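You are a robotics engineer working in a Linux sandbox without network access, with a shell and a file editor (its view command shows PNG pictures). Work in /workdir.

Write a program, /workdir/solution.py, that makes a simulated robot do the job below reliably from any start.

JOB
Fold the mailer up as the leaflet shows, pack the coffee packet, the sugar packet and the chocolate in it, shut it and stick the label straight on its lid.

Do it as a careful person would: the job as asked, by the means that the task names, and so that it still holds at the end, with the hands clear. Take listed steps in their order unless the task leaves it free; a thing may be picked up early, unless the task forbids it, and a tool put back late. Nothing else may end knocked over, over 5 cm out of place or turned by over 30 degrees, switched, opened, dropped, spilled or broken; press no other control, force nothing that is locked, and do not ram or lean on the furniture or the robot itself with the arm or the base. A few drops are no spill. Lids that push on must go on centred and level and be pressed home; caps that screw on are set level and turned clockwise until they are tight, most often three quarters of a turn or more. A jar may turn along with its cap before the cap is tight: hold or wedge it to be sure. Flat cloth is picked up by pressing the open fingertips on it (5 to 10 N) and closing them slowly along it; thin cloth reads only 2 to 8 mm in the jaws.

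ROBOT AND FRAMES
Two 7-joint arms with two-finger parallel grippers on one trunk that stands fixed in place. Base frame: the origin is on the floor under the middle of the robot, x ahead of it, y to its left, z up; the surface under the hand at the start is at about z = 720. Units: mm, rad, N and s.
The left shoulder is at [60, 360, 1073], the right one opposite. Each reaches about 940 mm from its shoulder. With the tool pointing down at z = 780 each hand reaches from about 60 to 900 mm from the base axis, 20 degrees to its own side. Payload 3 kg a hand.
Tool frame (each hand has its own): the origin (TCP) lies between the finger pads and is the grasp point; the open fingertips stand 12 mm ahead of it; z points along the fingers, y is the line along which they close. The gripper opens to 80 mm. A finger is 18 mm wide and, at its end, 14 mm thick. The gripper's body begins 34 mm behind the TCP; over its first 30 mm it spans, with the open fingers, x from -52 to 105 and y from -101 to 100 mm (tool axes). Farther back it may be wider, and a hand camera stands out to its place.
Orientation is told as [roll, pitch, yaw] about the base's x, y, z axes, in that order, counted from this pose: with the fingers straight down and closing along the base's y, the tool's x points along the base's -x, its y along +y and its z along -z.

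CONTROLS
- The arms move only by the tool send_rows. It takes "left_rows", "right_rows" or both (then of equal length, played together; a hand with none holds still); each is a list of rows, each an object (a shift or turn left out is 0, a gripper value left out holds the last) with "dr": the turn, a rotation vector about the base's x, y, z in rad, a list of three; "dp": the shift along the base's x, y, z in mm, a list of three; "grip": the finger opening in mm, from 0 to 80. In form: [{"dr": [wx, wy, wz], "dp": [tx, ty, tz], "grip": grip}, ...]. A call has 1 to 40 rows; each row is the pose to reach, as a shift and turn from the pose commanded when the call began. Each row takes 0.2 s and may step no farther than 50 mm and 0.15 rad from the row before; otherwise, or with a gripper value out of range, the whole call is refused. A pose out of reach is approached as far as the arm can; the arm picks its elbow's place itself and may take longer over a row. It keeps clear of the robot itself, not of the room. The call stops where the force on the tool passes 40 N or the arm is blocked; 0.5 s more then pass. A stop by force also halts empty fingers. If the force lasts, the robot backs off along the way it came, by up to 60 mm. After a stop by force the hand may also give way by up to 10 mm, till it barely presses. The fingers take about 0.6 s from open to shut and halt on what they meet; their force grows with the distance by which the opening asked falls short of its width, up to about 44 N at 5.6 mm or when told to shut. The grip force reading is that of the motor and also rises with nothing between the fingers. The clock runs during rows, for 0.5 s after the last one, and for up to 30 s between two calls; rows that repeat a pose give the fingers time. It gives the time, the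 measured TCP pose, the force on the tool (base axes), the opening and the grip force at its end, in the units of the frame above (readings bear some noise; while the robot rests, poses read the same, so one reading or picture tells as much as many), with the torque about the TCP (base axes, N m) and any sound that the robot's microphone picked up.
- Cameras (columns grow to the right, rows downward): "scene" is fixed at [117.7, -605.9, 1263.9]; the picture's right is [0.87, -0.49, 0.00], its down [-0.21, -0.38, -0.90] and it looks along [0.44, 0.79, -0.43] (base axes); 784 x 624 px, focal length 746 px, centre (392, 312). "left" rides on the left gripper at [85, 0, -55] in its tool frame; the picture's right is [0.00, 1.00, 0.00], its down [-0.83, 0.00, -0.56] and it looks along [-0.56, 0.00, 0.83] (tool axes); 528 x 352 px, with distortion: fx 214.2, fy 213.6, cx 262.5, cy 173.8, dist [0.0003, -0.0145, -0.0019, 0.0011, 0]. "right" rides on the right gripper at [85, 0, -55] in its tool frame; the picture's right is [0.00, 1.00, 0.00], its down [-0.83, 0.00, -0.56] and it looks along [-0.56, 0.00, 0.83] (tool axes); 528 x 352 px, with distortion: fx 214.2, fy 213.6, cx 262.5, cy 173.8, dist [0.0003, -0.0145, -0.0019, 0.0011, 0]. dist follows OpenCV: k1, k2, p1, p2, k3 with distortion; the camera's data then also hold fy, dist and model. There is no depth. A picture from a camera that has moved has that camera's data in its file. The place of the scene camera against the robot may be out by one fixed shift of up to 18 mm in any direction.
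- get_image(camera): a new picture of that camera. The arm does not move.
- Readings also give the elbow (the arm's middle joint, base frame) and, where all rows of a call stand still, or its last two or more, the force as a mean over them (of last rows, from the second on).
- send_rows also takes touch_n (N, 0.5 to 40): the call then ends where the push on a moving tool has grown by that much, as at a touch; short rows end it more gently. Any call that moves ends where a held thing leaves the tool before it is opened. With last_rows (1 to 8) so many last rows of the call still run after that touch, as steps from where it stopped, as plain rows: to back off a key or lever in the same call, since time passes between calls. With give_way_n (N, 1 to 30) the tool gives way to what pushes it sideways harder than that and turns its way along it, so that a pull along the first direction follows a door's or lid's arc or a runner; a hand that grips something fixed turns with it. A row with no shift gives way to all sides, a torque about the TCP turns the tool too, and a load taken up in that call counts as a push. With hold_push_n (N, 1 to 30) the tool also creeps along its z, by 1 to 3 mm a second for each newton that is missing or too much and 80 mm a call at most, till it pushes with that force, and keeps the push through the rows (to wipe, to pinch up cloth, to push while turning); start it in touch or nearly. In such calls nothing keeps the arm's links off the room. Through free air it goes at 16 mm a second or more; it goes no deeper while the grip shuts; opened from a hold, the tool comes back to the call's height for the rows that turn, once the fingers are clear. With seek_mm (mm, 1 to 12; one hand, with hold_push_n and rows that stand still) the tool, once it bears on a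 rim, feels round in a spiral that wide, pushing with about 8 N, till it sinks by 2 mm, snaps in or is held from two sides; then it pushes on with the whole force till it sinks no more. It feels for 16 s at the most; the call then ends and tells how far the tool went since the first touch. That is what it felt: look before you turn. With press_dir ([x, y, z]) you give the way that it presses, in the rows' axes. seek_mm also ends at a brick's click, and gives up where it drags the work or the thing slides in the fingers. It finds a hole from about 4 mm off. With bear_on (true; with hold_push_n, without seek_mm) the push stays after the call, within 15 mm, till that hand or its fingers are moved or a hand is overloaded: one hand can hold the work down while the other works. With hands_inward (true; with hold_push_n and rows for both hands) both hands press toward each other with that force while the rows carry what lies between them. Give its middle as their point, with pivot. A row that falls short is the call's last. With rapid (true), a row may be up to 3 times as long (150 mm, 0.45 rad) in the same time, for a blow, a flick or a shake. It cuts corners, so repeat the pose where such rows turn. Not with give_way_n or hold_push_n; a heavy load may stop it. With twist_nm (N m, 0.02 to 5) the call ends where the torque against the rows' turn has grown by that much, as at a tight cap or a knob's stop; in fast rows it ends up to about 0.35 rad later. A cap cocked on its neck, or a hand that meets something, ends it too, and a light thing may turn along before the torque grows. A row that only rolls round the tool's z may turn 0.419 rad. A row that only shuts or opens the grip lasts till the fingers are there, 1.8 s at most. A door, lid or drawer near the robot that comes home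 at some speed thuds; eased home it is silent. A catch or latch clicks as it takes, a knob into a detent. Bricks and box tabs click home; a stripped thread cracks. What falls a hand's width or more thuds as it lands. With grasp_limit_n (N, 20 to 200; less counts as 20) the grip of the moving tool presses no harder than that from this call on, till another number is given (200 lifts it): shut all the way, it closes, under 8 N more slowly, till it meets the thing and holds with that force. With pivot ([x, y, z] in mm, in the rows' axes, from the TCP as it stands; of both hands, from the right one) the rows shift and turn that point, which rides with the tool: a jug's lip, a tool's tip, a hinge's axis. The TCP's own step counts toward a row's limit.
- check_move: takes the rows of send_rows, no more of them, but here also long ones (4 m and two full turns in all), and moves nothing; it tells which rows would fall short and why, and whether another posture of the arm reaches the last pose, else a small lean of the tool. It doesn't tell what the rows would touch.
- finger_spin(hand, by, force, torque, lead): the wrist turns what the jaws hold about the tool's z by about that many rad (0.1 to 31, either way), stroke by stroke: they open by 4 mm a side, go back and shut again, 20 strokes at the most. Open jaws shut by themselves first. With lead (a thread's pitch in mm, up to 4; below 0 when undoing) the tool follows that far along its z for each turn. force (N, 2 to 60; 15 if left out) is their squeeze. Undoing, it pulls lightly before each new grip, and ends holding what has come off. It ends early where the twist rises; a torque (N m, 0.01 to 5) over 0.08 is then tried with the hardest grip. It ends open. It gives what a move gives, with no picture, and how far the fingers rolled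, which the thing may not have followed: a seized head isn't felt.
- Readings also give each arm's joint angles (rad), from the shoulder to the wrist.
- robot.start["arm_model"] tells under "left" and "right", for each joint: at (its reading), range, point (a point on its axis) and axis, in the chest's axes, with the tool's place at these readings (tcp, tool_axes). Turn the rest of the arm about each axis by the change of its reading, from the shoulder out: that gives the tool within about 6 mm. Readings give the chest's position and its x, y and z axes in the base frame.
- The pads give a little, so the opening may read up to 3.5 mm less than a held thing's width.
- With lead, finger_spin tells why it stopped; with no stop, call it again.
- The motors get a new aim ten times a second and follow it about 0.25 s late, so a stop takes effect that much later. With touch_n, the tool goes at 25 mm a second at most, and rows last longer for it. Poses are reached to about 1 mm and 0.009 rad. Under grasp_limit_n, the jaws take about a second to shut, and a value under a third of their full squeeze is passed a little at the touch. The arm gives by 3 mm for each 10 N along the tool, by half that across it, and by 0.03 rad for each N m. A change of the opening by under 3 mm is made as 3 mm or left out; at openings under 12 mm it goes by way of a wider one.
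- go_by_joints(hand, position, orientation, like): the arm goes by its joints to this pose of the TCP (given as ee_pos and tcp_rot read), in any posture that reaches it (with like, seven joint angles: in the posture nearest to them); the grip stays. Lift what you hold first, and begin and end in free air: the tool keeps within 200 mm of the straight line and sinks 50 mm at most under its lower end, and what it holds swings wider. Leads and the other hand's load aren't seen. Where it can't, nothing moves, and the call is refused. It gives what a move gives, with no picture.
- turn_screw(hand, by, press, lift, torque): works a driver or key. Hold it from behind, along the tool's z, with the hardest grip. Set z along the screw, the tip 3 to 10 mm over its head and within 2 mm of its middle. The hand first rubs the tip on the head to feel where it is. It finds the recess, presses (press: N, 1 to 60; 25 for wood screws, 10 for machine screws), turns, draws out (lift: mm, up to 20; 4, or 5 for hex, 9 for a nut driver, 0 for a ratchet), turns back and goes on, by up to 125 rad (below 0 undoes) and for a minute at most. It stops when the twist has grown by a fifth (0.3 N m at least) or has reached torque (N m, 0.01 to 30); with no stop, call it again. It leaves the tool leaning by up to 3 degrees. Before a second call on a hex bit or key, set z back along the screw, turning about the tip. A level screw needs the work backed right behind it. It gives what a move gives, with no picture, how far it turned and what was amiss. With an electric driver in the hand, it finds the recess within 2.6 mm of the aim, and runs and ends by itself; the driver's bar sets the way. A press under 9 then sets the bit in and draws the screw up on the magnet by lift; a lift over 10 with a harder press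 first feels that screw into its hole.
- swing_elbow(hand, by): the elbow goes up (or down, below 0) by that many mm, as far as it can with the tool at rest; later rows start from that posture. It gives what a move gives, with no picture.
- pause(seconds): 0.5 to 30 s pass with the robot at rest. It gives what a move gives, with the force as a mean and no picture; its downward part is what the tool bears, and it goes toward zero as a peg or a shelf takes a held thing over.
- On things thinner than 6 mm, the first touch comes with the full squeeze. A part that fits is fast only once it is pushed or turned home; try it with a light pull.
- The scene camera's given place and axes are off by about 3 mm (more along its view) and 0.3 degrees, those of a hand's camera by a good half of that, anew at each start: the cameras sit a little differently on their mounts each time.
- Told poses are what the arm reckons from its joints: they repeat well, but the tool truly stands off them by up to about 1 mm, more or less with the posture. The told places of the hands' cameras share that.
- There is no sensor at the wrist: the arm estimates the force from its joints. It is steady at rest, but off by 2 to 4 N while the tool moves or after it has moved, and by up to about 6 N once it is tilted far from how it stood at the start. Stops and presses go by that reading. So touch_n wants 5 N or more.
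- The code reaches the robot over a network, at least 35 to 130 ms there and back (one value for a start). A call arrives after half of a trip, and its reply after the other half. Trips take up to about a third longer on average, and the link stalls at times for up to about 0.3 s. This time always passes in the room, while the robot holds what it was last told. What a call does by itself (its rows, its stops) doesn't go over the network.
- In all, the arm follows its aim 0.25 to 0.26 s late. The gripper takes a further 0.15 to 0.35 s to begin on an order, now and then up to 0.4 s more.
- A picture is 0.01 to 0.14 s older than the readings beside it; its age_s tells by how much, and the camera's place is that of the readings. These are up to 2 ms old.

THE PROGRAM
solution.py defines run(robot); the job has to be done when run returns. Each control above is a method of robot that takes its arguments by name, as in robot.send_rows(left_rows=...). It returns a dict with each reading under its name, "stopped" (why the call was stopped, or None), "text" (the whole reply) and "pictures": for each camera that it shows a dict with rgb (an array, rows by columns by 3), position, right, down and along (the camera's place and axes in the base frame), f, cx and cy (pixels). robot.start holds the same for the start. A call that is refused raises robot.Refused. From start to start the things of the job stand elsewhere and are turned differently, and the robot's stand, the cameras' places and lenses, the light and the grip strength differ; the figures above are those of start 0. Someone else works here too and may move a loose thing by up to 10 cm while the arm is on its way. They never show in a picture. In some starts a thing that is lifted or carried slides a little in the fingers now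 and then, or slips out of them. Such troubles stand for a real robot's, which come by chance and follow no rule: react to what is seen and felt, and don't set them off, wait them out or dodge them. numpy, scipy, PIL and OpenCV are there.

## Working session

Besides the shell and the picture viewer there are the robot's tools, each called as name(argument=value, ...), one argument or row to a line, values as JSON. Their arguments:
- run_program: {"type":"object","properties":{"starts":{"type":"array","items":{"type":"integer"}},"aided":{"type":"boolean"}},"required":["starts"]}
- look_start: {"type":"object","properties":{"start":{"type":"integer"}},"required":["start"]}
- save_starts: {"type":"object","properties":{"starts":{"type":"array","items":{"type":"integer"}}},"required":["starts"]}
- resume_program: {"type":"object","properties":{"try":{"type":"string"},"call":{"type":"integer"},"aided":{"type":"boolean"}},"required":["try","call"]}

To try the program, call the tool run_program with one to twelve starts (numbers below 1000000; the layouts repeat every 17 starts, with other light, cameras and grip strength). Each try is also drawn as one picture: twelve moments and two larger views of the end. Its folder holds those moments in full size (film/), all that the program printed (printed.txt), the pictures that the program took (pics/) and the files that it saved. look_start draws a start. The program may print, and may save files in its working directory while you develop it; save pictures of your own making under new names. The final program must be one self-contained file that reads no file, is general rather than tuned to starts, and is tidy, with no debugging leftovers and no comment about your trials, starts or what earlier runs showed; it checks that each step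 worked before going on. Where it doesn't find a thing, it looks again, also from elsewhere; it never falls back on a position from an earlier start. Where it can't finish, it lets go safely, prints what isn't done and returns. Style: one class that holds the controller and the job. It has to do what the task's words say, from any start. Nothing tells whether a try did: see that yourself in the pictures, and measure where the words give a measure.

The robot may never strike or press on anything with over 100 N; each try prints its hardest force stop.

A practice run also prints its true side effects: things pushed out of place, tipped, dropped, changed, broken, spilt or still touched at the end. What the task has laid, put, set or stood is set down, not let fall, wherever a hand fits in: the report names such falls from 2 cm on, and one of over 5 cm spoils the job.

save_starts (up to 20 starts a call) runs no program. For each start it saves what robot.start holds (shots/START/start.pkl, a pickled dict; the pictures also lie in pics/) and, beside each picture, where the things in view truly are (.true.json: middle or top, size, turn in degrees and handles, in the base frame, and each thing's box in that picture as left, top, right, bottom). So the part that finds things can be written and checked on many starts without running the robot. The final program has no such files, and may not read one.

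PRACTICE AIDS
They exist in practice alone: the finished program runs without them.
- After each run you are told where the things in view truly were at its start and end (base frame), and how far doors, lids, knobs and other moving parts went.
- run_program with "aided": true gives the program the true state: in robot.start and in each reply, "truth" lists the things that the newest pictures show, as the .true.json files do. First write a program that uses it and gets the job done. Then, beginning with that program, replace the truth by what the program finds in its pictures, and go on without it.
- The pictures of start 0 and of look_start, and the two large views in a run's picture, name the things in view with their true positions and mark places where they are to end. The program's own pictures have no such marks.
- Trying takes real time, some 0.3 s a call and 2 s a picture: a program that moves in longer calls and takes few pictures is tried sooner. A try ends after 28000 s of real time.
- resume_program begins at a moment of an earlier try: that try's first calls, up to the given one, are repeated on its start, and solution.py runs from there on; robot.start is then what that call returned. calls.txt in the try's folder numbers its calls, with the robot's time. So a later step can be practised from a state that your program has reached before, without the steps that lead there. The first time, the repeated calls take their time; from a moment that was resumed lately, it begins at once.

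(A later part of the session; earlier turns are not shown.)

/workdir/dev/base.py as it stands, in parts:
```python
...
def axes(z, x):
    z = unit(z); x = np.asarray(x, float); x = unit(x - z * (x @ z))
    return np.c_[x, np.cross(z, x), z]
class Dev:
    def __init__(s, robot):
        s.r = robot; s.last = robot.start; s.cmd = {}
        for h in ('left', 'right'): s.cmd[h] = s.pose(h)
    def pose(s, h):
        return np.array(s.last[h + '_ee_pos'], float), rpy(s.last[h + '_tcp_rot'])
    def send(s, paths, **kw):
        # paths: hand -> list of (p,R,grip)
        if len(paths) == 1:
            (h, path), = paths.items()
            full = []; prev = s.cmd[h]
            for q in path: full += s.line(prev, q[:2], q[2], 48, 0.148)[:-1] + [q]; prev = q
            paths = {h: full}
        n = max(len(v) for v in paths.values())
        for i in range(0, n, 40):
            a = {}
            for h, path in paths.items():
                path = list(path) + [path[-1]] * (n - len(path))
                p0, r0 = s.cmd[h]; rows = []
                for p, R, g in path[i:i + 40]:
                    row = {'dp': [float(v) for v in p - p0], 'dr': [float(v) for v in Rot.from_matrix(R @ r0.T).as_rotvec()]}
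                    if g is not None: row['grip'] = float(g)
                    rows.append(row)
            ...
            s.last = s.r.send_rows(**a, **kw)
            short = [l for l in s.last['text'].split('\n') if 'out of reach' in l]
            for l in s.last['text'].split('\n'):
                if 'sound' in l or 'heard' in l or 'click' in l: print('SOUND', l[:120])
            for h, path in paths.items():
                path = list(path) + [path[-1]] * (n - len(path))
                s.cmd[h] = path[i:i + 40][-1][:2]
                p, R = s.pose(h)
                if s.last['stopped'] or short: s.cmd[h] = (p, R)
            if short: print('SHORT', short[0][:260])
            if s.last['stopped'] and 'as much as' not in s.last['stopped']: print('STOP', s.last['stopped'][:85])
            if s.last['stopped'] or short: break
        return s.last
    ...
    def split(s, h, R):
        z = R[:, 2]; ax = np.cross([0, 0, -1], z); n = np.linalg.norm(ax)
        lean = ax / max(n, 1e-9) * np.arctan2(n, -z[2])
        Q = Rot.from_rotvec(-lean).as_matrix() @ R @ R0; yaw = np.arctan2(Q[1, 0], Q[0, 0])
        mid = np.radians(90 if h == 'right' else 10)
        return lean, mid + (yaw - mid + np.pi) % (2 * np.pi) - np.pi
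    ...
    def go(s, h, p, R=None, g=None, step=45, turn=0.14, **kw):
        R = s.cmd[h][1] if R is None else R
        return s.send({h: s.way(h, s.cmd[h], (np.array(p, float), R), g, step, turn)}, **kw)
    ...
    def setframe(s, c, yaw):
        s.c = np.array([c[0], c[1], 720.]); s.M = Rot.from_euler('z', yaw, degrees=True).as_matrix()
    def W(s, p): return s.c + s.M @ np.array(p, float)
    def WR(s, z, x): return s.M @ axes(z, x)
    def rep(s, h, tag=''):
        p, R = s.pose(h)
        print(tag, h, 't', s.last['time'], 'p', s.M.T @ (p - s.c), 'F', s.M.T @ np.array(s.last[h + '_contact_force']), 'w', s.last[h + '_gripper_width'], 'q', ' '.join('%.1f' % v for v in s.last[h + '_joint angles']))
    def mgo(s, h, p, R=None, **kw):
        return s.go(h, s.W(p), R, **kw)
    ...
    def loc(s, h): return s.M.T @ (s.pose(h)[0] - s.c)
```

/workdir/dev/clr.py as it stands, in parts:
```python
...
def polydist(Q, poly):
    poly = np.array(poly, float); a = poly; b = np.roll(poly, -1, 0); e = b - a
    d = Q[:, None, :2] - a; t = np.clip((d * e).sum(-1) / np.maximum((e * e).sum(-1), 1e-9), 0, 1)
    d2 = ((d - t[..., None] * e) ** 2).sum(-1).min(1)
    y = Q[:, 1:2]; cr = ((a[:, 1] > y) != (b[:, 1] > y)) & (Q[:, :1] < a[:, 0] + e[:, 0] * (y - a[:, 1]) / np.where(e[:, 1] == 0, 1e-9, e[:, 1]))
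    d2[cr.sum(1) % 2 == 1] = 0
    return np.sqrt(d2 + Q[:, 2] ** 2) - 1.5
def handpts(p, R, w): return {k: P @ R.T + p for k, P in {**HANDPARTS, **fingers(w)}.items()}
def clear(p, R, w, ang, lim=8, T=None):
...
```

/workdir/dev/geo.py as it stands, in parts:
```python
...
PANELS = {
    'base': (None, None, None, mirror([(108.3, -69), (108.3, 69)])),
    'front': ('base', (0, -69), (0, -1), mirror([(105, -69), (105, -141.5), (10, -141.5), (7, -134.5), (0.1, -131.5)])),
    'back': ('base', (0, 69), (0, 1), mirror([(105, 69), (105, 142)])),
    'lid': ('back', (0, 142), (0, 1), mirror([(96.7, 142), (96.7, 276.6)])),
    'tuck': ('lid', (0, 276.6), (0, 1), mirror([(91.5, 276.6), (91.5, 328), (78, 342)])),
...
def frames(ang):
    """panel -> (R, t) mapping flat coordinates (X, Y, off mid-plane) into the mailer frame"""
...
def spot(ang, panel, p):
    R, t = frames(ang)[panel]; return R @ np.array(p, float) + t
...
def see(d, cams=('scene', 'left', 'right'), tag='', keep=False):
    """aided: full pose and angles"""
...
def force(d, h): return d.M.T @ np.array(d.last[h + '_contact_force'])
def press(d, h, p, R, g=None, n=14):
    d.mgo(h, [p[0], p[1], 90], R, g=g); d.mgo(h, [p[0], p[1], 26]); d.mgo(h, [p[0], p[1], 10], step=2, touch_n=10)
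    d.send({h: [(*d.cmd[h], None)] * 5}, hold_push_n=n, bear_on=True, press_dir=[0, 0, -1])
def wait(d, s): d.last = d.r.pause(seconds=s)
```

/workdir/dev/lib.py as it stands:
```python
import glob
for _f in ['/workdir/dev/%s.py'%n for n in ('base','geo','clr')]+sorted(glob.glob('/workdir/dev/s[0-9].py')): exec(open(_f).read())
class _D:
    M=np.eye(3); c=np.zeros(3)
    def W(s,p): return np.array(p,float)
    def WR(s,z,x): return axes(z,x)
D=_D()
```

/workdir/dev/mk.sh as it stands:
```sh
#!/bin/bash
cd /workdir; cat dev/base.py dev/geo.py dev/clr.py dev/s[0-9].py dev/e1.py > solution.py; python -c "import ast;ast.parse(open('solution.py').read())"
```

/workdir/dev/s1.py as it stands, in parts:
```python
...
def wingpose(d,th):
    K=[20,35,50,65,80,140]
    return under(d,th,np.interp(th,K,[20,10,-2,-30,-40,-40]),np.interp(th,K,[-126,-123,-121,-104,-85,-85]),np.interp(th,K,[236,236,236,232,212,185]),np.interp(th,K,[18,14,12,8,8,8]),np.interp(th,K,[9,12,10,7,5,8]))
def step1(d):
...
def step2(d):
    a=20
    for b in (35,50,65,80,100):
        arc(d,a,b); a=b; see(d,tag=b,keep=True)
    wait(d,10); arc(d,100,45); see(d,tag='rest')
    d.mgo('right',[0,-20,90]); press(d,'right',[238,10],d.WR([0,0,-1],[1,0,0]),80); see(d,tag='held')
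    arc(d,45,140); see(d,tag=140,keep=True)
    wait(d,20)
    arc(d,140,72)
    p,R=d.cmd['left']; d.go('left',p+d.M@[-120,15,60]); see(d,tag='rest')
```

resume_program(
  try="034_start7",
  call=39,
  aided=true,
)

```text
start 7: the program ran to its end; ended at 55 s after 9 calls; force stops 0; side effects: parcel is still touched; parcel lid is still touched; picture: runs/036_start7/film.png
truly, at the start (base frame, mm): mailer middle [485.0, -36.0, 721.0], turned -91.0 degrees; coffee packet middle [521.0, 327.0, 738.0], turned -94.0 degrees; mailer inside top [489.0, -36.0, 723.0], turned -91.0 degrees; sugar packet middle [608.0, 315.0, 737.0], turned -99.0 degrees; chocolate middle [695.0, 304.0, 736.0], turned -95.0 degrees; label middle [667.0, -465.0, 795.0], turned -89.0 degrees; order board middle [615.0, 315.0, 735.0], turned -97.0 degrees; mailer right outer wall middle [482.0, -181.0, 721.0], turned to 0.0 degrees (shut 90.0, open 0.0); mailer left inner wall middle [490.0, 188.0, 721.0], turned to 0.0 degrees (shut 90.0, open 0.0); mailer right wall top middle [481.0, -221.0, 721.0], turned to 0.0 degrees (shut 90.0, open 0.0); mailer right back ear middle [587.0, -175.0, 721.0], turned to 0.0 degrees (shut 90.0, open 0.0); mailer left wall top middle [490.0, 149.0, 721.0], turned to 0.0 degrees (shut 90.0, open 0.0); mailer right inner wall middle [480.0, -260.0, 721.0], turned to 0.0 degrees (shut 90.0, open 0.0); mailer right front ear middle [378.0, -170.0, 721.0], turned to -0.0 degrees (shut 90.0, open 0.0); mailer back wall middle [591.0, -38.0, 721.0], turned to -0.0 degrees (shut 90.0, open 0.0); mailer left outer wall middle [489.0, 109.0, 721.0], turned to 0.0 degrees (shut 90.0, open 0.0)
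truly, at the end (base frame, mm): mailer middle [416.0, -45.0, 721.0], turned -92.0 degrees; coffee packet middle [521.0, 327.0, 738.0], turned -94.0 degrees; mailer inside top [420.0, -45.0, 723.0], turned -92.0 degrees; sugar packet middle [608.0, 315.0, 737.0], turned -99.0 degrees; chocolate middle [695.0, 304.0, 736.0], turned -95.0 degrees; label middle [667.0, -465.0, 795.0], turned -89.0 degrees; mailer left lid wing middle [509.0, 76.0, 861.0], turned to 6.8 degrees (shut 90.0, open 0.0); mailer back wall middle [493.0, -48.0, 757.0], turned to 76.9 degrees (shut 90.0, open 0.0); mailer lid middle [508.0, -48.0, 860.0], turned to 7.9 degrees (shut 90.0, open 0.0); mailer left back ear middle [499.0, 88.0, 756.0], turned to 0.0 degrees (shut 90.0, open 0.0); mailer front wall middle [311.0, -40.0, 722.0], turned to 0.8 degrees (shut 90.0, open 0.0); mailer left outer wall middle [422.0, 100.0, 722.0], turned to 0.0 degrees (shut 90.0, open 0.0); mailer tuck flap middle [517.0, -49.0, 960.0], turned to -0.0 degrees (shut 90.0, open 0.0); mailer right outer wall middle [410.0, -190.0, 722.0], turned to 0.0 degrees (shut 90.0, open 0.0); mailer right back ear middle [487.0, -184.0, 756.0], turned to 0.1 degrees (shut 90.0, open 0.0); mailer left front ear middle [317.0, 96.0, 722.0], turned to 0.3 degrees (shut 90.0, open 0.0)
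truly, parts that move: mailer right outer wall turns from 90 (shut) to 0 (open) degrees: 0 at the start, 0 to 0.1 on the way, 0 at the end; mailer left inner wall turns from 90 (shut) to 0 (open) degrees: 0 at the start, 0 to 0 on the way, 0 at the end; mailer right wall top turns from 90 (shut) to 0 (open) degrees: 0 at the start, 0 to 0 on the way, 0 at the end; mailer right back ear turns from 90 (shut) to 0 (open) degrees: 0 at the start, 0 to 0.1 on the way, 0.1 at the end; mailer left wall top turns from 90 (shut) to 0 (open) degrees: 0 at the start, 0 to 0 on the way, 0 at the end; mailer right inner wall turns from 90 (shut) to 0 (open) degrees: 0 at the start, 0 to 0 on the way, 0 at the end; mailer right front ear turns from 90 (shut) to 0 (open) degrees: -0 at the start, -0 to -0 on the way, -0 at the end; mailer back wall turns from 90 (shut) to 0 (open) degrees: -0 at the start, -0 to 76.9 on the way, 76.9 at the end
 t47 [421.  -37.6 719.5] [  0.    0.  -90.5] back=17 lid=9 wingL=18
35 48.9 [ 3.4 -3.1 15.3] [-0.25, 0.792, 0.429, 1.99, 1.58, 1.114, -0.447] [338.1, 395.1, 1241.1] [0.0, -0.1, 1072.8]
50 50.2 [ 3.6 -2.6 14.3] [-0.291, 0.805, 0.44, 1.983, 1.44, 1.304, -0.628] [338.1, 406.9, 1238.1] [-0.1, -0.3, 1072.8]
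55 51.4 [ 3.1 -3.  13.8] [-0.281, 0.873, 0.436, 1.89, 1.304, 1.428, -0.644] [348.0, 406.9, 1219.0] [-0.1, -0.3, 1072.8]
60 52.7 [ 2.  -2.1 12.2] [-0.262, 0.937, 0.438, 1.789, 1.18, 1.541, -0.66] [357.9, 403.9, 1199.9] [-0.1, -0.2, 1072.8]
65 53.8 [ 2.1 -2.5 11.8] [-0.232, 0.998, 0.442, 1.677, 1.058, 1.653, -0.67] [366.0, 396.1, 1181.1] [0.0, -0.2, 1072.8]
80 55.2 [ 3.  -1.8 15.7] [-0.171, 0.983, 0.456, 1.665, 0.901, 1.658, -0.855] [366.0, 375.9, 1187.0] [-0.2, 0.0, 1072.8]
None
```

```bash
cd /workdir; cat > dev/e1.py <<'E'
def run(robot):
    d = Dev(robot); see(d)
    p,R=d.pose('right'); d.cmd['right']=(p,R)
    d.go('right',p+[0,0,5]); d.go('right',p+[0,0,0]); print(force(d,'right'),d.loc('right'))
    d.go('right',p+[0,0,-4]); print(force(d,'right'),d.loc('right'))
    a=20
    for b in (35,50,65,80,100):
        d.send({'left':[wingpose(d,t) for t in np.linspace(a,b,int(abs(b-a)/5)+1)],'right':[(*d.cmd['right'],None)]}); a=b; print(b,force(d,'right'),d.loc('right'))
    see(d); wait(d,5); print(force(d,'right'),d.loc('right'))
    d.send({h:[(*d.cmd[h],None)]*10 for h in d.cmd}); print(force(d,'right'),d.loc('right')); see(d)
E
dev/mk.sh
```

```text
(no output)
```

resume_program(
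  try="034_start7",
  call=39,
  aided=true,
)

```text
start 7: the program crashed; ended at 53 s after 9 calls; force stops 0; side effects: parcel is still touched; parcel left dust is still touched; picture: runs/037_start7/film.png
truly, at the start (base frame, mm): mailer middle [485.0, -36.0, 721.0], turned -91.0 degrees; coffee packet middle [521.0, 327.0, 738.0], turned -94.0 degrees; mailer inside top [489.0, -36.0, 723.0], turned -91.0 degrees; sugar packet middle [608.0, 315.0, 737.0], turned -99.0 degrees; chocolate middle [695.0, 304.0, 736.0], turned -95.0 degrees; label middle [667.0, -465.0, 795.0], turned -89.0 degrees; order board middle [615.0, 315.0, 735.0], turned -97.0 degrees; mailer right outer wall middle [482.0, -181.0, 721.0], turned to 0.0 degrees (shut 90.0, open 0.0); mailer left inner wall middle [490.0, 188.0, 721.0], turned to 0.0 degrees (shut 90.0, open 0.0); mailer right wall top middle [481.0, -221.0, 721.0], turned to 0.0 degrees (shut 90.0, open 0.0); mailer right back ear middle [587.0, -175.0, 721.0], turned to 0.0 degrees (shut 90.0, open 0.0); mailer left wall top middle [490.0, 149.0, 721.0], turned to 0.0 degrees (shut 90.0, open 0.0); mailer right inner wall middle [480.0, -260.0, 721.0], turned to 0.0 degrees (shut 90.0, open 0.0); mailer right front ear middle [378.0, -170.0, 721.0], turned to -0.0 degrees (shut 90.0, open 0.0); mailer back wall middle [591.0, -38.0, 721.0], turned to -0.0 degrees (shut 90.0, open 0.0); mailer left outer wall middle [489.0, 109.0, 721.0], turned to 0.0 degrees (shut 90.0, open 0.0)
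truly, at the end (base frame, mm): mailer middle [421.0, -38.0, 721.0], turned -91.0 degrees; coffee packet middle [521.0, 327.0, 738.0], turned -94.0 degrees; mailer inside top [425.0, -38.0, 723.0], turned -91.0 degrees; sugar packet middle [608.0, 315.0, 737.0], turned -99.0 degrees; chocolate middle [695.0, 304.0, 736.0], turned -95.0 degrees; label middle [667.0, -465.0, 795.0], turned -89.0 degrees; mailer left lid wing middle [567.0, 85.0, 840.0], turned to 13.6 degrees (shut 90.0, open 0.0); mailer back wall middle [514.0, -39.0, 749.0], turned to 49.7 degrees (shut 90.0, open 0.0); mailer front wall middle [316.0, -37.0, 722.0], turned to 1.2 degrees (shut 90.0, open 0.0); mailer left back ear middle [514.0, 98.0, 748.0], turned to 0.0 degrees (shut 90.0, open 0.0); mailer lid middle [571.0, -39.0, 836.0], turned to 10.4 degrees (shut 90.0, open 0.0); mailer left outer wall middle [422.0, 107.0, 722.0], turned to 0.0 degrees (shut 90.0, open 0.0); mailer right outer wall middle [419.0, -183.0, 722.0], turned to 0.1 degrees (shut 90.0, open 0.0); mailer tuck flap middle [621.0, -40.0, 922.0], turned to -0.0 degrees (shut 90.0, open 0.0); mailer right back ear middle [511.0, -175.0, 748.0], turned to 0.1 degrees (shut 90.0, open 0.0); mailer left front ear middle [318.0, 100.0, 722.0], turned to 0.3 degrees (shut 90.0, open 0.0)
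truly, parts that move: mailer right outer wall turns from 90 (shut) to 0 (open) degrees: 0 at the start, 0 to 0.1 on the way, 0.1 at the end; mailer left inner wall turns from 90 (shut) to 0 (open) degrees: 0 at the start, 0 to 0 on the way, 0 at the end; mailer right wall top turns from 90 (shut) to 0 (open) degrees: 0 at the start, 0 to 0 on the way, 0 at the end; mailer right back ear turns from 90 (shut) to 0 (open) degrees: 0 at the start, 0 to 0.1 on the way, 0.1 at the end; mailer left wall top turns from 90 (shut) to 0 (open) degrees: 0 at the start, 0 to 0 on the way, 0 at the end; mailer right inner wall turns from 90 (shut) to 0 (open) degrees: 0 at the start, 0 to 0 on the way, 0 at the end; mailer right front ear turns from 90 (shut) to 0 (open) degrees: -0 at the start, -0 to -0 on the way, -0 at the end; mailer back wall turns from 90 (shut) to 0 (open) degrees: -0 at the start, -0 to 49.7 on the way, 49.7 at the end
 t47 [421.  -37.6 719.5] [  0.    0.  -90.5] back=17 lid=9 wingL=18
[ 3.  -3.3 15.1] [-1.3 12.6 17.1]
[ 5.8 -5.  25.5] [-1.3 12.6 17. ]
35 [ 5.8 -4.5 25.3] [-1.3 12.6 17. ]
50 [ 5.2 -5.  25.3] [-1.3 12.6 17. ]
Traceback (most recent call last):
  File "solution.py", line 306, in run
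    d.send({'left':[wingpose(d,t) for t in np.linspace(a,b,int(abs(b-a)/5)+1)],'right':[(*d.cmd['right'],None)]}); a=b; print(b,force(d,'right'),d.loc('right'))
    ~~~~~~^^^^^^^^^^^^^^^^^^^^^^^^^^^^^^^^^^^^^^^^^^^^^^^^^^^^^^^^^^^^^^^^^^^^^^^^^^^^^^^^^^^^^^^^^^^^^^^^^^^^^^^
  File "solution.py", line 35, in send
    s.last = s.r.send_rows(**a, **kw)
             ~~~~~~~~~~~~~^^^^^^^^^^^
Refused: row 2 steps farther than a row can; nothing moved
```

```bash
cd /workdir; python - <<'E'
s=open('dev/base.py').read()
s=s.replace("s.r = robot; s.last = robot.start; s.cmd = {}","s.r = robot; s.last = robot.start; s.cmd = {}; s.loaded = set()")
s=s.replace("""            paths = {h: full}
""","""            paths = {h: full}
            for o in s.loaded - {h}: paths[o] = [(*s.cmd[o], None)]
""")
s=s.replace("if s.last['stopped'] or short: s.cmd[h] = (p, R)","if ((s.last['stopped'] or short) and len(set(id(q[0]) for q in path)) > 1) or h not in s.loaded: s.cmd[h] = (p, R)")
open('dev/base.py','w').write(s)
s=open('dev/geo.py').read()
i=s.index('def press(')
s=s[:i]+'''def press(d, h, p, R, g=None, n=18):
    d.loaded.discard(h)
    d.mgo(h, [p[0], p[1], 90], R, g=g); d.mgo(h, [p[0], p[1], 26]); f0 = force(d, h)[2]
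    d.mgo(h, [p[0], p[1], 10], step=2, touch_n=8); d.loaded.add(h)
    for k in range(3):
        f = force(d, h)[2] - f0
        if f > n - 3: break
        d.go(h, d.cmd[h][0] - [0, 0, (n - f) / 3.0], step=2)
    print('press', force(d, h), d.loc(h), k)
def free(d, h, up=70):
    d.go(h, d.cmd[h][0] + [0, 0, up]); d.loaded.discard(h); d.cmd[h] = d.pose(h)
def wait(d, s): d.send({h: [(*d.cmd[h], None)] * int(s * 5) for h in d.cmd})
'''
open('dev/geo.py','w').write(s)
s=open('dev/s1.py').read()
s=s.replace("d.mgo('right',[0,-20,90]); press","free(d,'right'); press").replace("for b in (35,50,65,80,100):","for b in (100,):")
open('dev/s1.py','w').write(s)
E
cat > dev/s2.py <<'E'
def step3(d):
    # tip the blank back by its lid, pinch the front wall
    b=d.ang['back']+d.ang['lid']*0.7
    free(d,'right'); RH=d.WR([0,0,-1],[0,-1,0])
    def tip(t,r=250):
        t=np.radians(t); return d.W([20,69+r*np.cos(t)-10.5*np.sin(t),1.5+r*np.sin(t)+12+2*np.cos(t)]),RH,0
    d.mgo('left',[-330,-60,300],d.WR([0,0,-1],[-1,0,0]),g=80)
    d.mgo('right',[225,-40,290],RH,g=0); d.go('right',tip(b+15)[0])
    a=b+15
    for e in (60,40,20,10):
        d.send({'right':[tip(t) for t in np.linspace(a,e,int((a-e)/4)+2)]}); a=e; see(d,tag=e,keep=True)
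E
cat > dev/e1.py <<'E'
def run(robot):
    d = Dev(robot); step1(d); step2(d); step3(d)
E
dev/mk.sh
```

```text
(no output)
```

run_program(
  starts=[7],
  aided=true,
)

```text
start 7: the program ran to its end; ended at 127 s after 93 calls; force stops 1, the hardest at 41 N; side effects: none; picture: runs/038_start7/film.png
truly, at the start (base frame, mm): mailer middle [485.0, -36.0, 721.0], turned -91.0 degrees; coffee packet middle [521.0, 327.0, 738.0], turned -94.0 degrees; mailer inside top [489.0, -36.0, 723.0], turned -91.0 degrees; sugar packet middle [608.0, 315.0, 737.0], turned -99.0 degrees; chocolate middle [695.0, 304.0, 736.0], turned -95.0 degrees; label middle [667.0, -465.0, 795.0], turned -89.0 degrees; order board middle [615.0, 315.0, 735.0], turned -97.0 degrees; mailer right outer wall middle [482.0, -181.0, 721.0], turned to 0.0 degrees (shut 90.0, open 0.0); mailer left inner wall middle [490.0, 188.0, 721.0], turned to 0.0 degrees (shut 90.0, open 0.0); mailer right wall top middle [481.0, -221.0, 721.0], turned to 0.0 degrees (shut 90.0, open 0.0); mailer right back ear middle [587.0, -175.0, 721.0], turned to 0.0 degrees (shut 90.0, open 0.0); mailer left wall top middle [490.0, 149.0, 721.0], turned to 0.0 degrees (shut 90.0, open 0.0); mailer right inner wall middle [480.0, -260.0, 721.0], turned to 0.0 degrees (shut 90.0, open 0.0); mailer right front ear middle [378.0, -170.0, 721.0], turned to -0.0 degrees (shut 90.0, open 0.0); mailer back wall middle [591.0, -38.0, 721.0], turned to -0.0 degrees (shut 90.0, open 0.0); mailer left outer wall middle [489.0, 109.0, 721.0], turned to 0.0 degrees (shut 90.0, open 0.0)
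truly, at the end (base frame, mm): mailer middle [428.0, -48.0, 785.0], turned -78.0 degrees; coffee packet middle [521.0, 327.0, 738.0], turned -94.0 degrees; mailer inside top [431.0, -47.0, 782.0], turned -78.0 degrees; sugar packet middle [608.0, 315.0, 737.0], turned -99.0 degrees; chocolate middle [695.0, 304.0, 736.0], turned -95.0 degrees; label middle [667.0, -465.0, 795.0], turned -89.0 degrees; mailer tuck flap middle [691.0, 7.0, 722.0], turned to -0.0 degrees (shut 90.0, open 0.0); mailer lid middle [593.0, -13.0, 722.0], turned to 0.3 degrees (shut 90.0, open 0.0); mailer right lid wing middle [619.0, -135.0, 722.0], turned to -0.0 degrees (shut 90.0, open 0.0); mailer left lid wing middle [568.0, 109.0, 725.0], turned to 7.7 degrees (shut 90.0, open 0.0); mailer back wall middle [491.0, -35.0, 722.0], turned to 65.9 degrees (shut 90.0, open 0.0); mailer right back ear middle [518.0, -168.0, 722.0], turned to 0.0 degrees (shut 90.0, open 0.0); mailer left front ear middle [359.0, 77.0, 880.0], turned to 0.1 degrees (shut 90.0, open 0.0); mailer left back ear middle [461.0, 98.0, 722.0], turned to 0.1 degrees (shut 90.0, open 0.0); mailer left inner wall middle [382.0, 171.0, 785.0], turned to -0.0 degrees (shut 90.0, open 0.0); mailer leaflet middle [980.0, -58.0, 853.0], turned -98.0 degrees
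truly, parts that move: mailer right outer wall turns from 90 (shut) to 0 (open) degrees: 0 at the start, 0 to 0.2 on the way, 0 at the end; mailer left inner wall turns from 90 (shut) to 0 (open) degrees: 0 at the start, 0 to 0 on the way, -0 at the end; mailer right wall top turns from 90 (shut) to 0 (open) degrees: 0 at the start, -0.1 to 0.2 on the way, -0.1 at the end; mailer right back ear turns from 90 (shut) to 0 (open) degrees: 0 at the start, -6.8 to 0.1 on the way, 0 at the end; mailer left wall top turns from 90 (shut) to 0 (open) degrees: 0 at the start, 0 to 0.2 on the way, 0.1 at the end; mailer right inner wall turns from 90 (shut) to 0 (open) degrees: 0 at the start, 0 to 0.1 on the way, 0.1 at the end; mailer right front ear turns from 90 (shut) to 0 (open) degrees: -0 at the start, -0 to 2.9 on the way, 1.2 at the end; mailer back wall turns from 90 (shut) to 0 (open) degrees: -0 at the start, -1.4 to 139.1 on the way, 65.9 at the end
  at [485.3 -36.1] -91.4 z 721.0 tilt 0 {}
edge 340.5
  at [425.3 -36.7] -89.7 z 722.0 tilt 0 {}
  at [434. -36.] -90.0 z 722.0 tilt 0 {}
seesaw t36 [425.3 -36.1 756. ] [ 21.7   0.2 -90.2] front=-6
let go t42 [425.8 -36.9 748.6] [ 15.1   2.7 -89.6] fearR=3 wingL=2
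press [ 5.8 -1.3 21.6] [ 0.2 -0.  17.2] 2
held t49 [423.  -38.2 719.5] [  0.   0. -91.] back=18 wingL=20 lid=9
STOP stopped in row 17 (right hand): the force on the tool passed its limit at 41 N (the r
100 t53 [421.6 -39.  720.3] [  0.3   0.  -86.6] back=72 wingL=8 lid=6
rest t68 [388.8 -54.2 719.7] [ -0.3   0.  -78.7] back=40 wingL=8 lid=2
press [-0.2 -3.8 17.4] [238.3   9.9  15.3] 1
held t77 [386.3 -56.7 720.5] [  0.    0.  -78.2] back=39 wingL=8 lid=2
140 t83 [385.5 -57.2 720.1] [  0.3  -0.2 -78. ] back=138 bearR=-3 bearL=-3 wingL=8 lid=12
rest t109 [385.4 -57.1 720.5] [  0.   0. -78.] back=79 wingL=8
60 t121 [385.4 -57.1 723.6] [ -2.7  -0.  -78. ] back=62 wingL=8
40 t123 [390.1 -56.2 746.8] [-22.4   0.1 -78.1] back=62 wingL=8
20 t125 [426.6 -48.2 784.6] [-66.4   0.1 -78.2] back=66 wingL=8
10 t127 [426.6 -48.2 784.5] [-66.3   0.1 -77.9] back=66 wingL=8
```

```bash
cd /workdir; python - <<'E'
s=open('dev/s1.py').read()
s=s.replace("[-126,-123,-121,-104,-85,-85]","[-126,-123,-121,-112,-107,-107]").replace("[20,10,-2,-30,-40,-40]","[20,10,-2,-22,-32,-35]").replace("[236,236,236,232,212,185]","[236,236,236,236,225,195]")
open('dev/s1.py','w').write(s)
E
cat > dev/s2.py <<'E'
def dirv(a): a=np.radians(a); return np.array([0,-np.cos(a),np.sin(a)])
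def step3(d):
    # tip the blank back by its lid
    b=d.ang['back']+d.ang['lid']*0.7
    free(d,'right'); RH=d.WR([0,0,-1],[0,-1,0])
    def tip(t,r=250):
        t=np.radians(t); return d.W([20,69+r*np.cos(t)-10.5*np.sin(t),1.5+r*np.sin(t)+12+2*np.cos(t)]),RH,0
    d.mgo('left',[-330,-60,300],d.WR([0,0,-1],[-1,0,0]),g=80)
    d.mgo('right',[225,-40,290],RH,g=0); d.go('right',tip(b+15)[0])
    d.send({'right':[tip(t) for t in np.linspace(b+15,18,22)]})
    d.mgo('right',[150,250,300]); d.mgo('right',[300,0,300],d.WR([0,0,-1],[1,0,0]))
def flatframe(d):
    Q,t=d.full; B=Q@[0,69,1.5]+t; d.setframe(B-d.M@[0,69,0],d.yaw); return -Rot.from_matrix(Q).as_euler('xyz',degrees=True)[0]
def step4(d):
    see(d,tag='tipped'); tau=flatframe(d)
    def hold(tau,om,g,h=48,up=0): return d.W(np.array([-45,69,1.5+up])+138*dirv(tau)+h*dirv(om)),d.WR(-dirv(om),[-1,0,0]),g
    om=max(tau,72)
    p,R,_=hold(tau,tau,70); R=hold(tau,om,70)[1]
    d.go('left',p+[0,0,70],R,70); d.go('left',p,step=15); d.go('left',p,g=0); d.rep('left'); see(d,tag='pinched',keep=True)
    d.send({'left':[hold(t,np.interp(t,[0,tau],[90,om]),0,up=np.interp(t,[0,20],[6,0])) for t in np.linspace(tau,0,18)]}); see(d,tag='down',keep=True); print(force(d,'left'))
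    d.setframe([440,d.c[1]],-90); d.go('left',*hold(0,90,0,up=6),step=15); d.go('left',*hold(0,90,0,up=-4),step=2,touch_n=6); print(force(d,'left'),d.loc('left')); see(d,tag='set')
    press(d,'right',[238,10],d.WR([0,0,-1],[1,0,0]),80)
def frontpush(d,th,h=52,g=30):
    lean=np.interp(th,[90,140],[0,15]); R=axes([0,np.sin(np.radians(lean)),-np.cos(np.radians(lean))],[-1,0,0])
    c=spot({'front':th},'front',[-45,-69-h,-1.5]); s=np.sign(R[1,1])
    return d.W(c-R@[0,-s*g/2,12]),d.M@R,g
def step5(d):
    d.go('left',d.cmd['left'][0],g=30)
    d.send({'left':[frontpush(d,t,np.interp(t,[90,110],[38,52])) for t in np.linspace(90,143,12)]}); see(d,tag='front',keep=True); print(force(d,'left'))
    wait(d,20)
    d.send({'left':[frontpush(d,t) for t in np.linspace(143,100,8)]+[frontpush(d,t,g=60) for t in (90,80,70)]})
    d.go('left',d.cmd['left'][0]+[0,0,60]); see(d,tag='rest')
E
cat > dev/e1.py <<'E'
def run(robot):
    d = Dev(robot); step1(d); step2(d); step3(d); step4(d); step5(d)
E
dev/mk.sh;  cat > dev/t3.py <<'E'
exec(open('/workdir/dev/lib.py').read())
for t in (42,50,57,65,72,80,120,140): print(t,clear(*wingpose(D,t),{'back':t,'lid':np.interp(t,[20,35,50,65,80,140],[9,12,10,7,5,8]),'wingL':np.interp(t,[20,35,50,65],[18,14,12,8]),'front':85},10), handpts(*wingpose(D,t))['link'][:,2].min())
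for t in (70,90,110,143): print(t,clear(*frontpush(D,t),{'back':70,'front':t}))
E
python dev/t3.py
```

```text
42 body/bearL:6.6 body/wingL:8.2 f+/wingL:0.2 f-/wingL:0.2 74.83628808089313
50 body/bearL:6.1 body/wingL:8.1 f+/wingL:0.1 f-/wingL:0.1 75.36429069802368
57 body/bearL:4.8 body/wingL:5.8 f+/wingL:0.1 f-/wingL:0.1 67.23333352466527
65 body/bearL:3.8 body/wingL:4.8 f+/wingL:0.1 f-/wingL:0.1 66.99223241961877
72 body/bearL:-0.2 body/wingL:7.4 f+/lid:9.9 f+/wingL:0.1 f-/lid:9.9 f-/wingL:0.1 74.86434941312719
80 body/bearL:4.6 f+/lid:7.2 f+/wingL:0 f-/lid:7.2 f-/wingL:0 86.80654216213922
120 body/bearL:6.8 f+/lid:7 f+/wingL:0 f-/lid:7 f-/wingL:0 117.28709496847078
140 body/bearL:7.9 f+/lid:6.9 f+/wingL:0 f-/lid:6.9 f-/wingL:0 100.8960905175425
70 f-/front:-1.3
90 f-/front:-0
110 f-/front:-0.1
143 f-/front:-0.2
```

run_program(
  starts=[7],
  aided=true,
)

```text
start 7: the program ran to its end; ended at 179 s after 115 calls; force stops 0; side effects: parcel right inner is still touched; picture: runs/039_start7/film.png
truly, at the start (base frame, mm): mailer middle [485.0, -36.0, 721.0], turned -91.0 degrees; coffee packet middle [521.0, 327.0, 738.0], turned -94.0 degrees; mailer inside top [489.0, -36.0, 723.0], turned -91.0 degrees; sugar packet middle [608.0, 315.0, 737.0], turned -99.0 degrees; chocolate middle [695.0, 304.0, 736.0], turned -95.0 degrees; label middle [667.0, -465.0, 795.0], turned -89.0 degrees; order board middle [615.0, 315.0, 735.0], turned -97.0 degrees; mailer right outer wall middle [482.0, -181.0, 721.0], turned to 0.0 degrees (shut 90.0, open 0.0); mailer left inner wall middle [490.0, 188.0, 721.0], turned to 0.0 degrees (shut 90.0, open 0.0); mailer right wall top middle [481.0, -221.0, 721.0], turned to 0.0 degrees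 (shut 90.0, open 0.0); mailer right back ear middle [587.0, -175.0, 721.0], turned to 0.0 degrees (shut 90.0, open 0.0); mailer left wall top middle [490.0, 149.0, 721.0], turned to 0.0 degrees (shut 90.0, open 0.0); mailer right inner wall middle [480.0, -260.0, 721.0], turned to 0.0 degrees (shut 90.0, open 0.0); mailer right front ear middle [378.0, -170.0, 721.0], turned to -0.0 degrees (shut 90.0, open 0.0); mailer back wall middle [591.0, -38.0, 721.0], turned to -0.0 degrees (shut 90.0, open 0.0); mailer left outer wall middle [489.0, 109.0, 721.0], turned to 0.0 degrees (shut 90.0, open 0.0)
truly, at the end (base frame, mm): mailer middle [485.0, -42.0, 721.0], turned -100.0 degrees; coffee packet middle [521.0, 327.0, 738.0], turned -94.0 degrees; mailer inside top [489.0, -43.0, 723.0], turned -100.0 degrees; sugar packet middle [608.0, 315.0, 737.0], turned -99.0 degrees; label middle [667.0, -465.0, 795.0], turned -89.0 degrees; mailer right inner wall middle [448.0, -263.0, 721.0], turned to 0.1 degrees (shut 90.0, open 0.0); mailer right wall top middle [455.0, -224.0, 721.0], turned to -0.1 degrees (shut 90.0, open 0.0); mailer right outer wall middle [461.0, -185.0, 721.0], turned to -0.0 degrees (shut 90.0, open 0.0); mailer front wall middle [395.0, -27.0, 749.0], turned to 50.5 degrees (shut 90.0, open 0.0); mailer right back ear middle [546.0, -190.0, 753.0], turned to 0.1 degrees (shut 90.0, open 0.0); mailer left front ear middle [418.0, 108.0, 749.0], turned to 0.3 degrees (shut 90.0, open 0.0); mailer right front ear middle [373.0, -161.0, 749.0], turned to 1.1 degrees (shut 90.0, open 0.0); mailer left outer wall middle [510.0, 101.0, 722.0], turned to 0.5 degrees (shut 90.0, open 0.0); mailer right lid wing middle [596.0, -187.0, 848.0], turned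 to -0.0 degrees (shut 90.0, open 0.0); mailer back wall middle [570.0, -56.0, 754.0], turned to 63.3 degrees (shut 90.0, open 0.0); mailer left back ear middle [592.0, 78.0, 753.0], turned to -0.0 degrees (shut 90.0, open 0.0)
truly, parts that move: mailer right outer wall turns from 90 (shut) to 0 (open) degrees: 0 at the start, -0.1 to 0.2 on the way, -0 at the end; mailer left inner wall turns from 90 (shut) to 0 (open) degrees: 0 at the start, 0 to 0 on the way, -0 at the end; mailer right wall top turns from 90 (shut) to 0 (open) degrees: 0 at the start, -0.1 to 0.2 on the way, -0.1 at the end; mailer right back ear turns from 90 (shut) to 0 (open) degrees: 0 at the start, -6.8 to 0.1 on the way, 0.1 at the end; mailer left wall top turns from 90 (shut) to 0 (open) degrees: 0 at the start, 0 to 0.2 on the way, 0.2 at the end; mailer right inner wall turns from 90 (shut) to 0 (open) degrees: 0 at the start, 0 to 0.2 on the way, 0.1 at the end; mailer right front ear turns from 90 (shut) to 0 (open) degrees: -0 at the start, -0 to 3 on the way, 1.1 at the end; mailer back wall turns from 90 (shut) to 0 (open) degrees: -0 at the start, -1.2 to 139 on the way, 63.3 at the end
  at [485.3 -36.1] -91.4 z 721.0 tilt 0 {}
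edge 340.5
  at [426.  -36.3] -90.0 z 722.0 tilt 0 {}
  at [433.  -35.7] -90.0 z 722.0 tilt 0 {}
seesaw t35 [425.4 -36.  753.6] [ 20.3   0.  -90. ] front=-5
let go t43 [425.8 -36.9 748.8] [ 15.1   2.9 -89.2] fearR=3 wingL=2
press [ 3.2 -1.1 20.9] [-0.3  0.6 17.2] 2
held t49 [422.2 -37.  719.5] [  0.    0.  -90.9] back=18 wingL=20 lid=9
100 t54 [422.2 -37.  719.5] [  0.    0.  -90.9] back=100 wingL=10 lid=7
rest t68 [422.2 -37.  719.5] [  0.    0.  -90.9] back=52 wingL=8
press [ 3.2 -5.9 18.8] [238.1  10.3  15.2] 1
held t77 [420.3 -38.1 720.5] [  0.    0.  -90.4] back=51 wingL=8
140 t82 [420.  -38.  720.3] [ -0.   -0.2 -90.6] back=138 bearR=-3 bearL=-3 wingL=12 lid=12
rest t109 [419.9 -37.7 720.2] [ -0.4  -0.1 -90.5] back=79 wingL=8
tipped t129 [462.1 -38.  784.3] [-66.5   0.  -90.3] back~79 wingL~8
 left t 135.4 p [-44.9  -5.  172.8] F [-1.4  1.6  1.5] w 2.9 q -1.0 -0.4 1.9 2.5 0.4 0.3 -1.0
pinched t135 [459.6 -38.2 784.1] [-65.1   0.1 -90.5] back=65 wingL~8 front=6
down t140 [422.4 -38.4 722.7] [ -2.1  -0.  -90.3] back=62 wingL=8 front=87
[0.2 1.4 0.9]
[0.4 1.  0.7] [-45.  -69.1  49.5]
set t143 [441.  -37.6 720.5] [  0.    0.  -89.5] back=62 wingL=8 front=89
press [ 3.5 -2.8 14.6] [237.8  10.3  15.3] 1
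front t153 [485.  -41.8 720.3] [ -0.3  -0.  -99.6] back=63 wingL~8 front=75
[-0.4 -3.6  0.1]
rest t179 [485.4 -41.8 719.5] [  0.    0.  -99.7] back=63 wingL~8 front=50
```

```bash
cd /workdir; cat > dev/opt1.py <<'E'
exec(open('/workdir/dev/lib.py').read())
from scipy.spatial import cKDTree
def panelpts(ang,names,st=3):
    F=frames(ang);out=[]
    for n in names:
        poly=np.array(PANELS[n][3],float);lo,hi=poly.min(0),poly.max(0)
        G=np.stack(np.meshgrid(np.arange(lo[0],hi[0]+.1,st),np.arange(lo[1],hi[1]+.1,st),[0.]),-1).reshape(-1,3)
        G=G[polydist(G,poly)<-1.4]
        E=np.concatenate([np.linspace(a,b,int(np.linalg.norm(b-a)/st)+2) for a,b in zip(poly,np.roll(poly,-1,0))]);G=np.r_[G,np.c_[E,0*E[:,0]]]
        out.append(G@F[n][0].T+F[n][1])
    return np.concatenate(out)
BOX=np.array([[(-32,32),(-102,102),(-100,-34)],[(-55,-32),(-20,20),(-82,-46)],[(75,116),(-17,17),(-82,-48)],[(32,75),(-8,8),(-100,-65)],[(-42,42),(-42,42),(-160,-100)],[(-54,54),(-54,54),(-265,-160)]],float)
def boxes(w):
    f=[[(-9,9),(s*w/2,s*(w/2+t)),z] for s in(1,-1) for t,z in((14,(-8,12.2)),(20,(-21,-8)),(26,(-34,-21)))]
    return np.sort(np.array(f,float),-1)
def sdf(P,B):
    c=B.mean(-1);h=(B[...,1]-B[...,0])/2;q=np.abs(P[:,None]-c)-h
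    return (np.linalg.norm(np.maximum(q,0),axis=-1)+np.minimum(q.max(-1),0)).min()
def corners(B): return np.array([[b[0][i],b[1][j],b[2][k]] for b in B for i in(0,1) for j in(0,1) for k in(0,1)])
def mkR(az,lean,roll):
    az,lean,roll=np.radians([az,lean,roll])
    return Rot.from_rotvec(np.array([-np.sin(az),np.cos(az),0])*lean).as_matrix()@Rot.from_euler('z',roll).as_matrix()@axes([0,0,-1],[1,0,0])
if __name__=='__main__':
    base={'back':79,'lid':1,'wingR':8,'front':90,'fearR':0}
    O=panelpts(base,['back','lid','tuck','wingR','front','fearR'],4)
    FB=boxes(0);tips=corners(FB[[0,3]]);tips=tips[tips[:,2]>0];C=corners(np.r_[BOX,FB])
    phis=[0,20,40,60,80,100,115];E={f:panelpts({**base,'bearR':f},['bearR'],4) for f in phis}
    def score(R,f,r,h):
        Q,t=frames({**base,'bearR':f})['bearR'];c=Q@[105+r,69+h,-1.5]+t;n=Q[:,2]
        k=(tips@R.T)@n;tp=tips[k>k.max()-1.5].mean(0);p=c-R@tp
        W=C@R.T+p
        s=min(W[:,2].min()-3,np.maximum(275-W[:,0],W[:,2]-80).min())
        if s<-5: return s,p
        L=(O-p)@R;L=L[np.abs(L[:,0]-30)<110]
        s=min(s,sdf(L,np.r_[BOX,FB])-1.5) if len(L) else s
        Le=(E[f]-p)@R
        return min(s,sdf(Le,BOX)-1.5, 30 if sdf(Le,FB)>-1 else sdf(Le,FB)*3),p
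    G=[(az,le,ro) for le in(0,15,30,45,60) for az in(range(-180,180,30) if le else[0]) for ro in range(-180,180,20)]
    S=np.array([[max(score(mkR(*g),f,r,h)[0] for r,h in((52,50),(56,30))) for f in phis] for g in G])
    pickle.dump((G,S),open('/tmp/S.pkl','wb'))
    for i in np.argsort(-S.min(1))[:6]: print(G[i],S[i])
    for j,f in enumerate(phis): print(f,[(G[i],int(S[i,j])) for i in np.argsort(-S[:,j])[:8]])
E
time python dev/opt1.py
```

```text
(-30, 45, -60) [-5.5 -2.1  1.  -2.2 -6.5 -6.4 -7.2]
(-30, 30, -60) [-7.6 -3.  -5.5 14.2 13.   6.5 -1. ]
(-60, 45, 100) [-7.6 -7.6 -3.6  1.1  4.6  1.1  2.8]
(-60, 30, -80) [-7.7 -5.1  2.9  3.2  1.1  0.8 -2.2]
(-60, 30, -60) [-8.  -5.1 -3.7 16.2  5.  -1.6 -7.8]
(-60, 45, 120) [-6.9 -8.1 -3.7  4.6 -6.  -6.4 -4.7]
0 [((30, 45, -180), 13), ((30, 30, -120), 6), ((0, 45, 160), 6), ((0, 30, -140), 3), ((90, 45, 60), 2), ((0, 30, -160), 1), ((60, 60, -140), 1), ((60, 45, 60), 1)]
20 [((-30, 45, -180), 13), ((0, 30, -160), 11), ((30, 30, 160), 6), ((30, 45, 160), 5), ((30, 30, -140), 5), ((0, 45, -160), 4), ((-30, 30, -180), 4), ((-30, 45, 160), 3)]
40 [((0, 30, -180), 14), ((0, 45, -180), 10), ((-30, 45, 160), 7), ((-30, 30, 160), 7), ((-30, 45, -180), 6), ((0, 60, -180), 6), ((-30, 30, -180), 5), ((30, 45, 160), 4)]
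60 [((-60, 30, -60), 16), ((-30, 30, -60), 14), ((-60, 30, 60), 13), ((-30, 30, 80), 12), ((-90, 30, 60), 12), ((0, 45, -180), 11), ((-30, 15, 80), 11), ((0, 60, -180), 10)]
80 [((-60, 30, 60), 17), ((-60, 15, -60), 15), ((-90, 15, -80), 13), ((-120, 15, -80), 13), ((-30, 30, -60), 12), ((-90, 15, -100), 12), ((-30, 30, -40), 12), ((-90, 15, -60), 12)]
100 [((-120, 15, -80), 24), ((-90, 15, -80), 21), ((-150, 30, -80), 20), ((-120, 15, -100), 20), ((-90, 15, -100), 20), ((-60, 15, -80), 19), ((-60, 15, -100), 19), ((-150, 15, -80), 18)]
115 [((-120, 15, -80), 22), ((-150, 15, -100), 19), ((-60, 15, -100), 19), ((-150, 30, -80), 19), ((-120, 15, -100), 19), ((-90, 15, -80), 18), ((-90, 15, -100), 18), ((-60, 15, -80), 18)]
real	0m43.691s
user	0m39.602s
sys	0m4.174s
```

```bash
cd /workdir; cat > dev/opt2.py <<'E'
import sys
exec(open('/workdir/dev/opt1.py').read().split("if __name__")[0])
base={'back':79,'lid':1,'wingR':4,'front':90,'fearR':0}
O=np.r_[panelpts({**base,'wingR':12,'back':82},['back','lid','tuck','wingR','front','fearR'],5),panelpts({**base,'wingR':0,'back':75},['wingR'],5)]
O=O[O[:,0]>-30]
phis=np.array([-12,10,30,50,70,90,110]);E={f:panelpts({**base,'bearR':f},['bearR'],5) for f in phis}
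FR={f:frames({**base,'bearR':f})['bearR'] for f in phis}
def pose(x,f,side):
    k=np.clip(f/110,0,1);a=x[:3]*(1-k)+x[3:6]*k;R=mkR(*a);w=np.clip(x[6]*(1-k)+x[7]*k,0,80);h=np.clip(x[8]*(1-k)+x[9]*k,20,55)
    FB=boxes(w);tips=corners(FB[[0 if side>0 else 3]]);tips=tips[tips[:,2]>0]
    Q,t=FR[f];c=Q@[105+50,69+h,-1.5]+t;n=Q[:,2]
    kk=(tips@R.T)@n;wt=np.exp((kk-kk.max())/2);tp=wt@tips/wt.sum()
    return c-R@tp,R,w,FB
def score(x,side):
    out=[]
    for f in phis:
        p,R,w,FB=pose(x,f,side);B=np.r_[BOX,FB];W=corners(B)@R.T+p
        s=min(W[:,2].min()-3,np.maximum(275-W[:,0],W[:,2]-80).min())
        s=min(s,sdf((O-p)@R,B)-1.5);Le=(E[f]-p)@R;e=sdf(Le,FB)
        out.append(min(s,sdf(Le,BOX)-1.5,30+min(0,e+2)*6,sdf(Le,FB[3:] if side>0 else FB[:3])+(30 if w<8 else 0)))
    return np.array(out)
def cost(x,side): return -score(x,side).min()+0.01*np.abs(x[:3]-x[3:6]).sum()+0.1*max(0,x[1]-50)+0.1*max(0,x[4]-45)
rng=np.random.default_rng(int(sys.argv[1]))
for x0,side in eval(sys.argv[2]):
    m=np.array(x0,float);sg=np.array([20,10,25,20,10,25,20,20,8,8.]);best=(1e9,m)
    for it in range(22):
        X=m+sg*rng.normal(size=(24,10));c=np.array([cost(x,side) for x in X]);o=np.argsort(c)[:6]
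        if c[o[0]]<best[0]:best=(c[o[0]],X[o[0]])
        sg=0.7*sg+0.3*np.sqrt(((X[o]-m)**2).mean(0));m=X[o].mean(0)
    print(side,best[1].round(),score(best[1],side),flush=True)
E
(timeout 500 python dev/opt2.py 1 "[((20,45,180,-20,50,180,70,70,40,40),1),((20,45,180,-20,50,180,70,70,40,40),-1),((20,40,180,-80,20,260,40,40,40,45),1),((20,40,180,-80,20,260,40,40,40,45),-1)]" > /tmp/a.txt &  timeout 500 python dev/opt2.py 2 "[((0,30,-60,-60,20,-70,70,40,40,45),1),((0,30,-60,-60,20,-70,70,40,40,45),-1),((0,20,0,-40,20,-40,70,70,45,45),1),((0,20,0,-40,20,-40,70,70,45,45),-1)]" > /tmp/b.txt; wait); cat /tmp/a.txt /tmp/b.txt
```

```text
1 [ -1.  38. 188. -11.  43. 138.  78.  59.  67.  35.] [ 8.8 10.8 13.2 11.7 10.6 10.3  8.7]
-1 [-68.  58. 162. -31.  55. 155.  57. 110.  36.  39.] [1.2 2.3 7.8 6.5 5.1 1.2 1.9]
1 [ -4.  44. 177. -88.  25. 240. 133.  78.  39.  60.] [10.4  6.5 -0.7 -3.3 -0.5  3.   6.7]
-1 [-32.  60. 151. -95.  48. 207.  52.  89.  51.  73.] [-3.6 -6.6 13.4  0.9 -6.3 -5.5 -6.5]
1 [-50.  45. -49. -69.  18. -77. -75.  26.  36.  51.] [-2.3 -2.1 -0.8  1.   4.5  7.4  7.8]
-1 [-31.  47. -28. -21.  26. -93.  94.  39.  71.  46.] [ 3.1  6.8  9.9 10.9 11.1 10.9  9.1]
1 [ -1.  32.  27. -28.  37. -45.  17.  27.  64.  55.] [-10.7 -11.  -12.   -8.5 -10.2  -3.   -2.2]
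-1 [-47.  48. -40. -25.  10. -89.  72.  75.  51.  63.] [ 2.7  2.4  7.7  8.  11.5 16.7  9.6]
```

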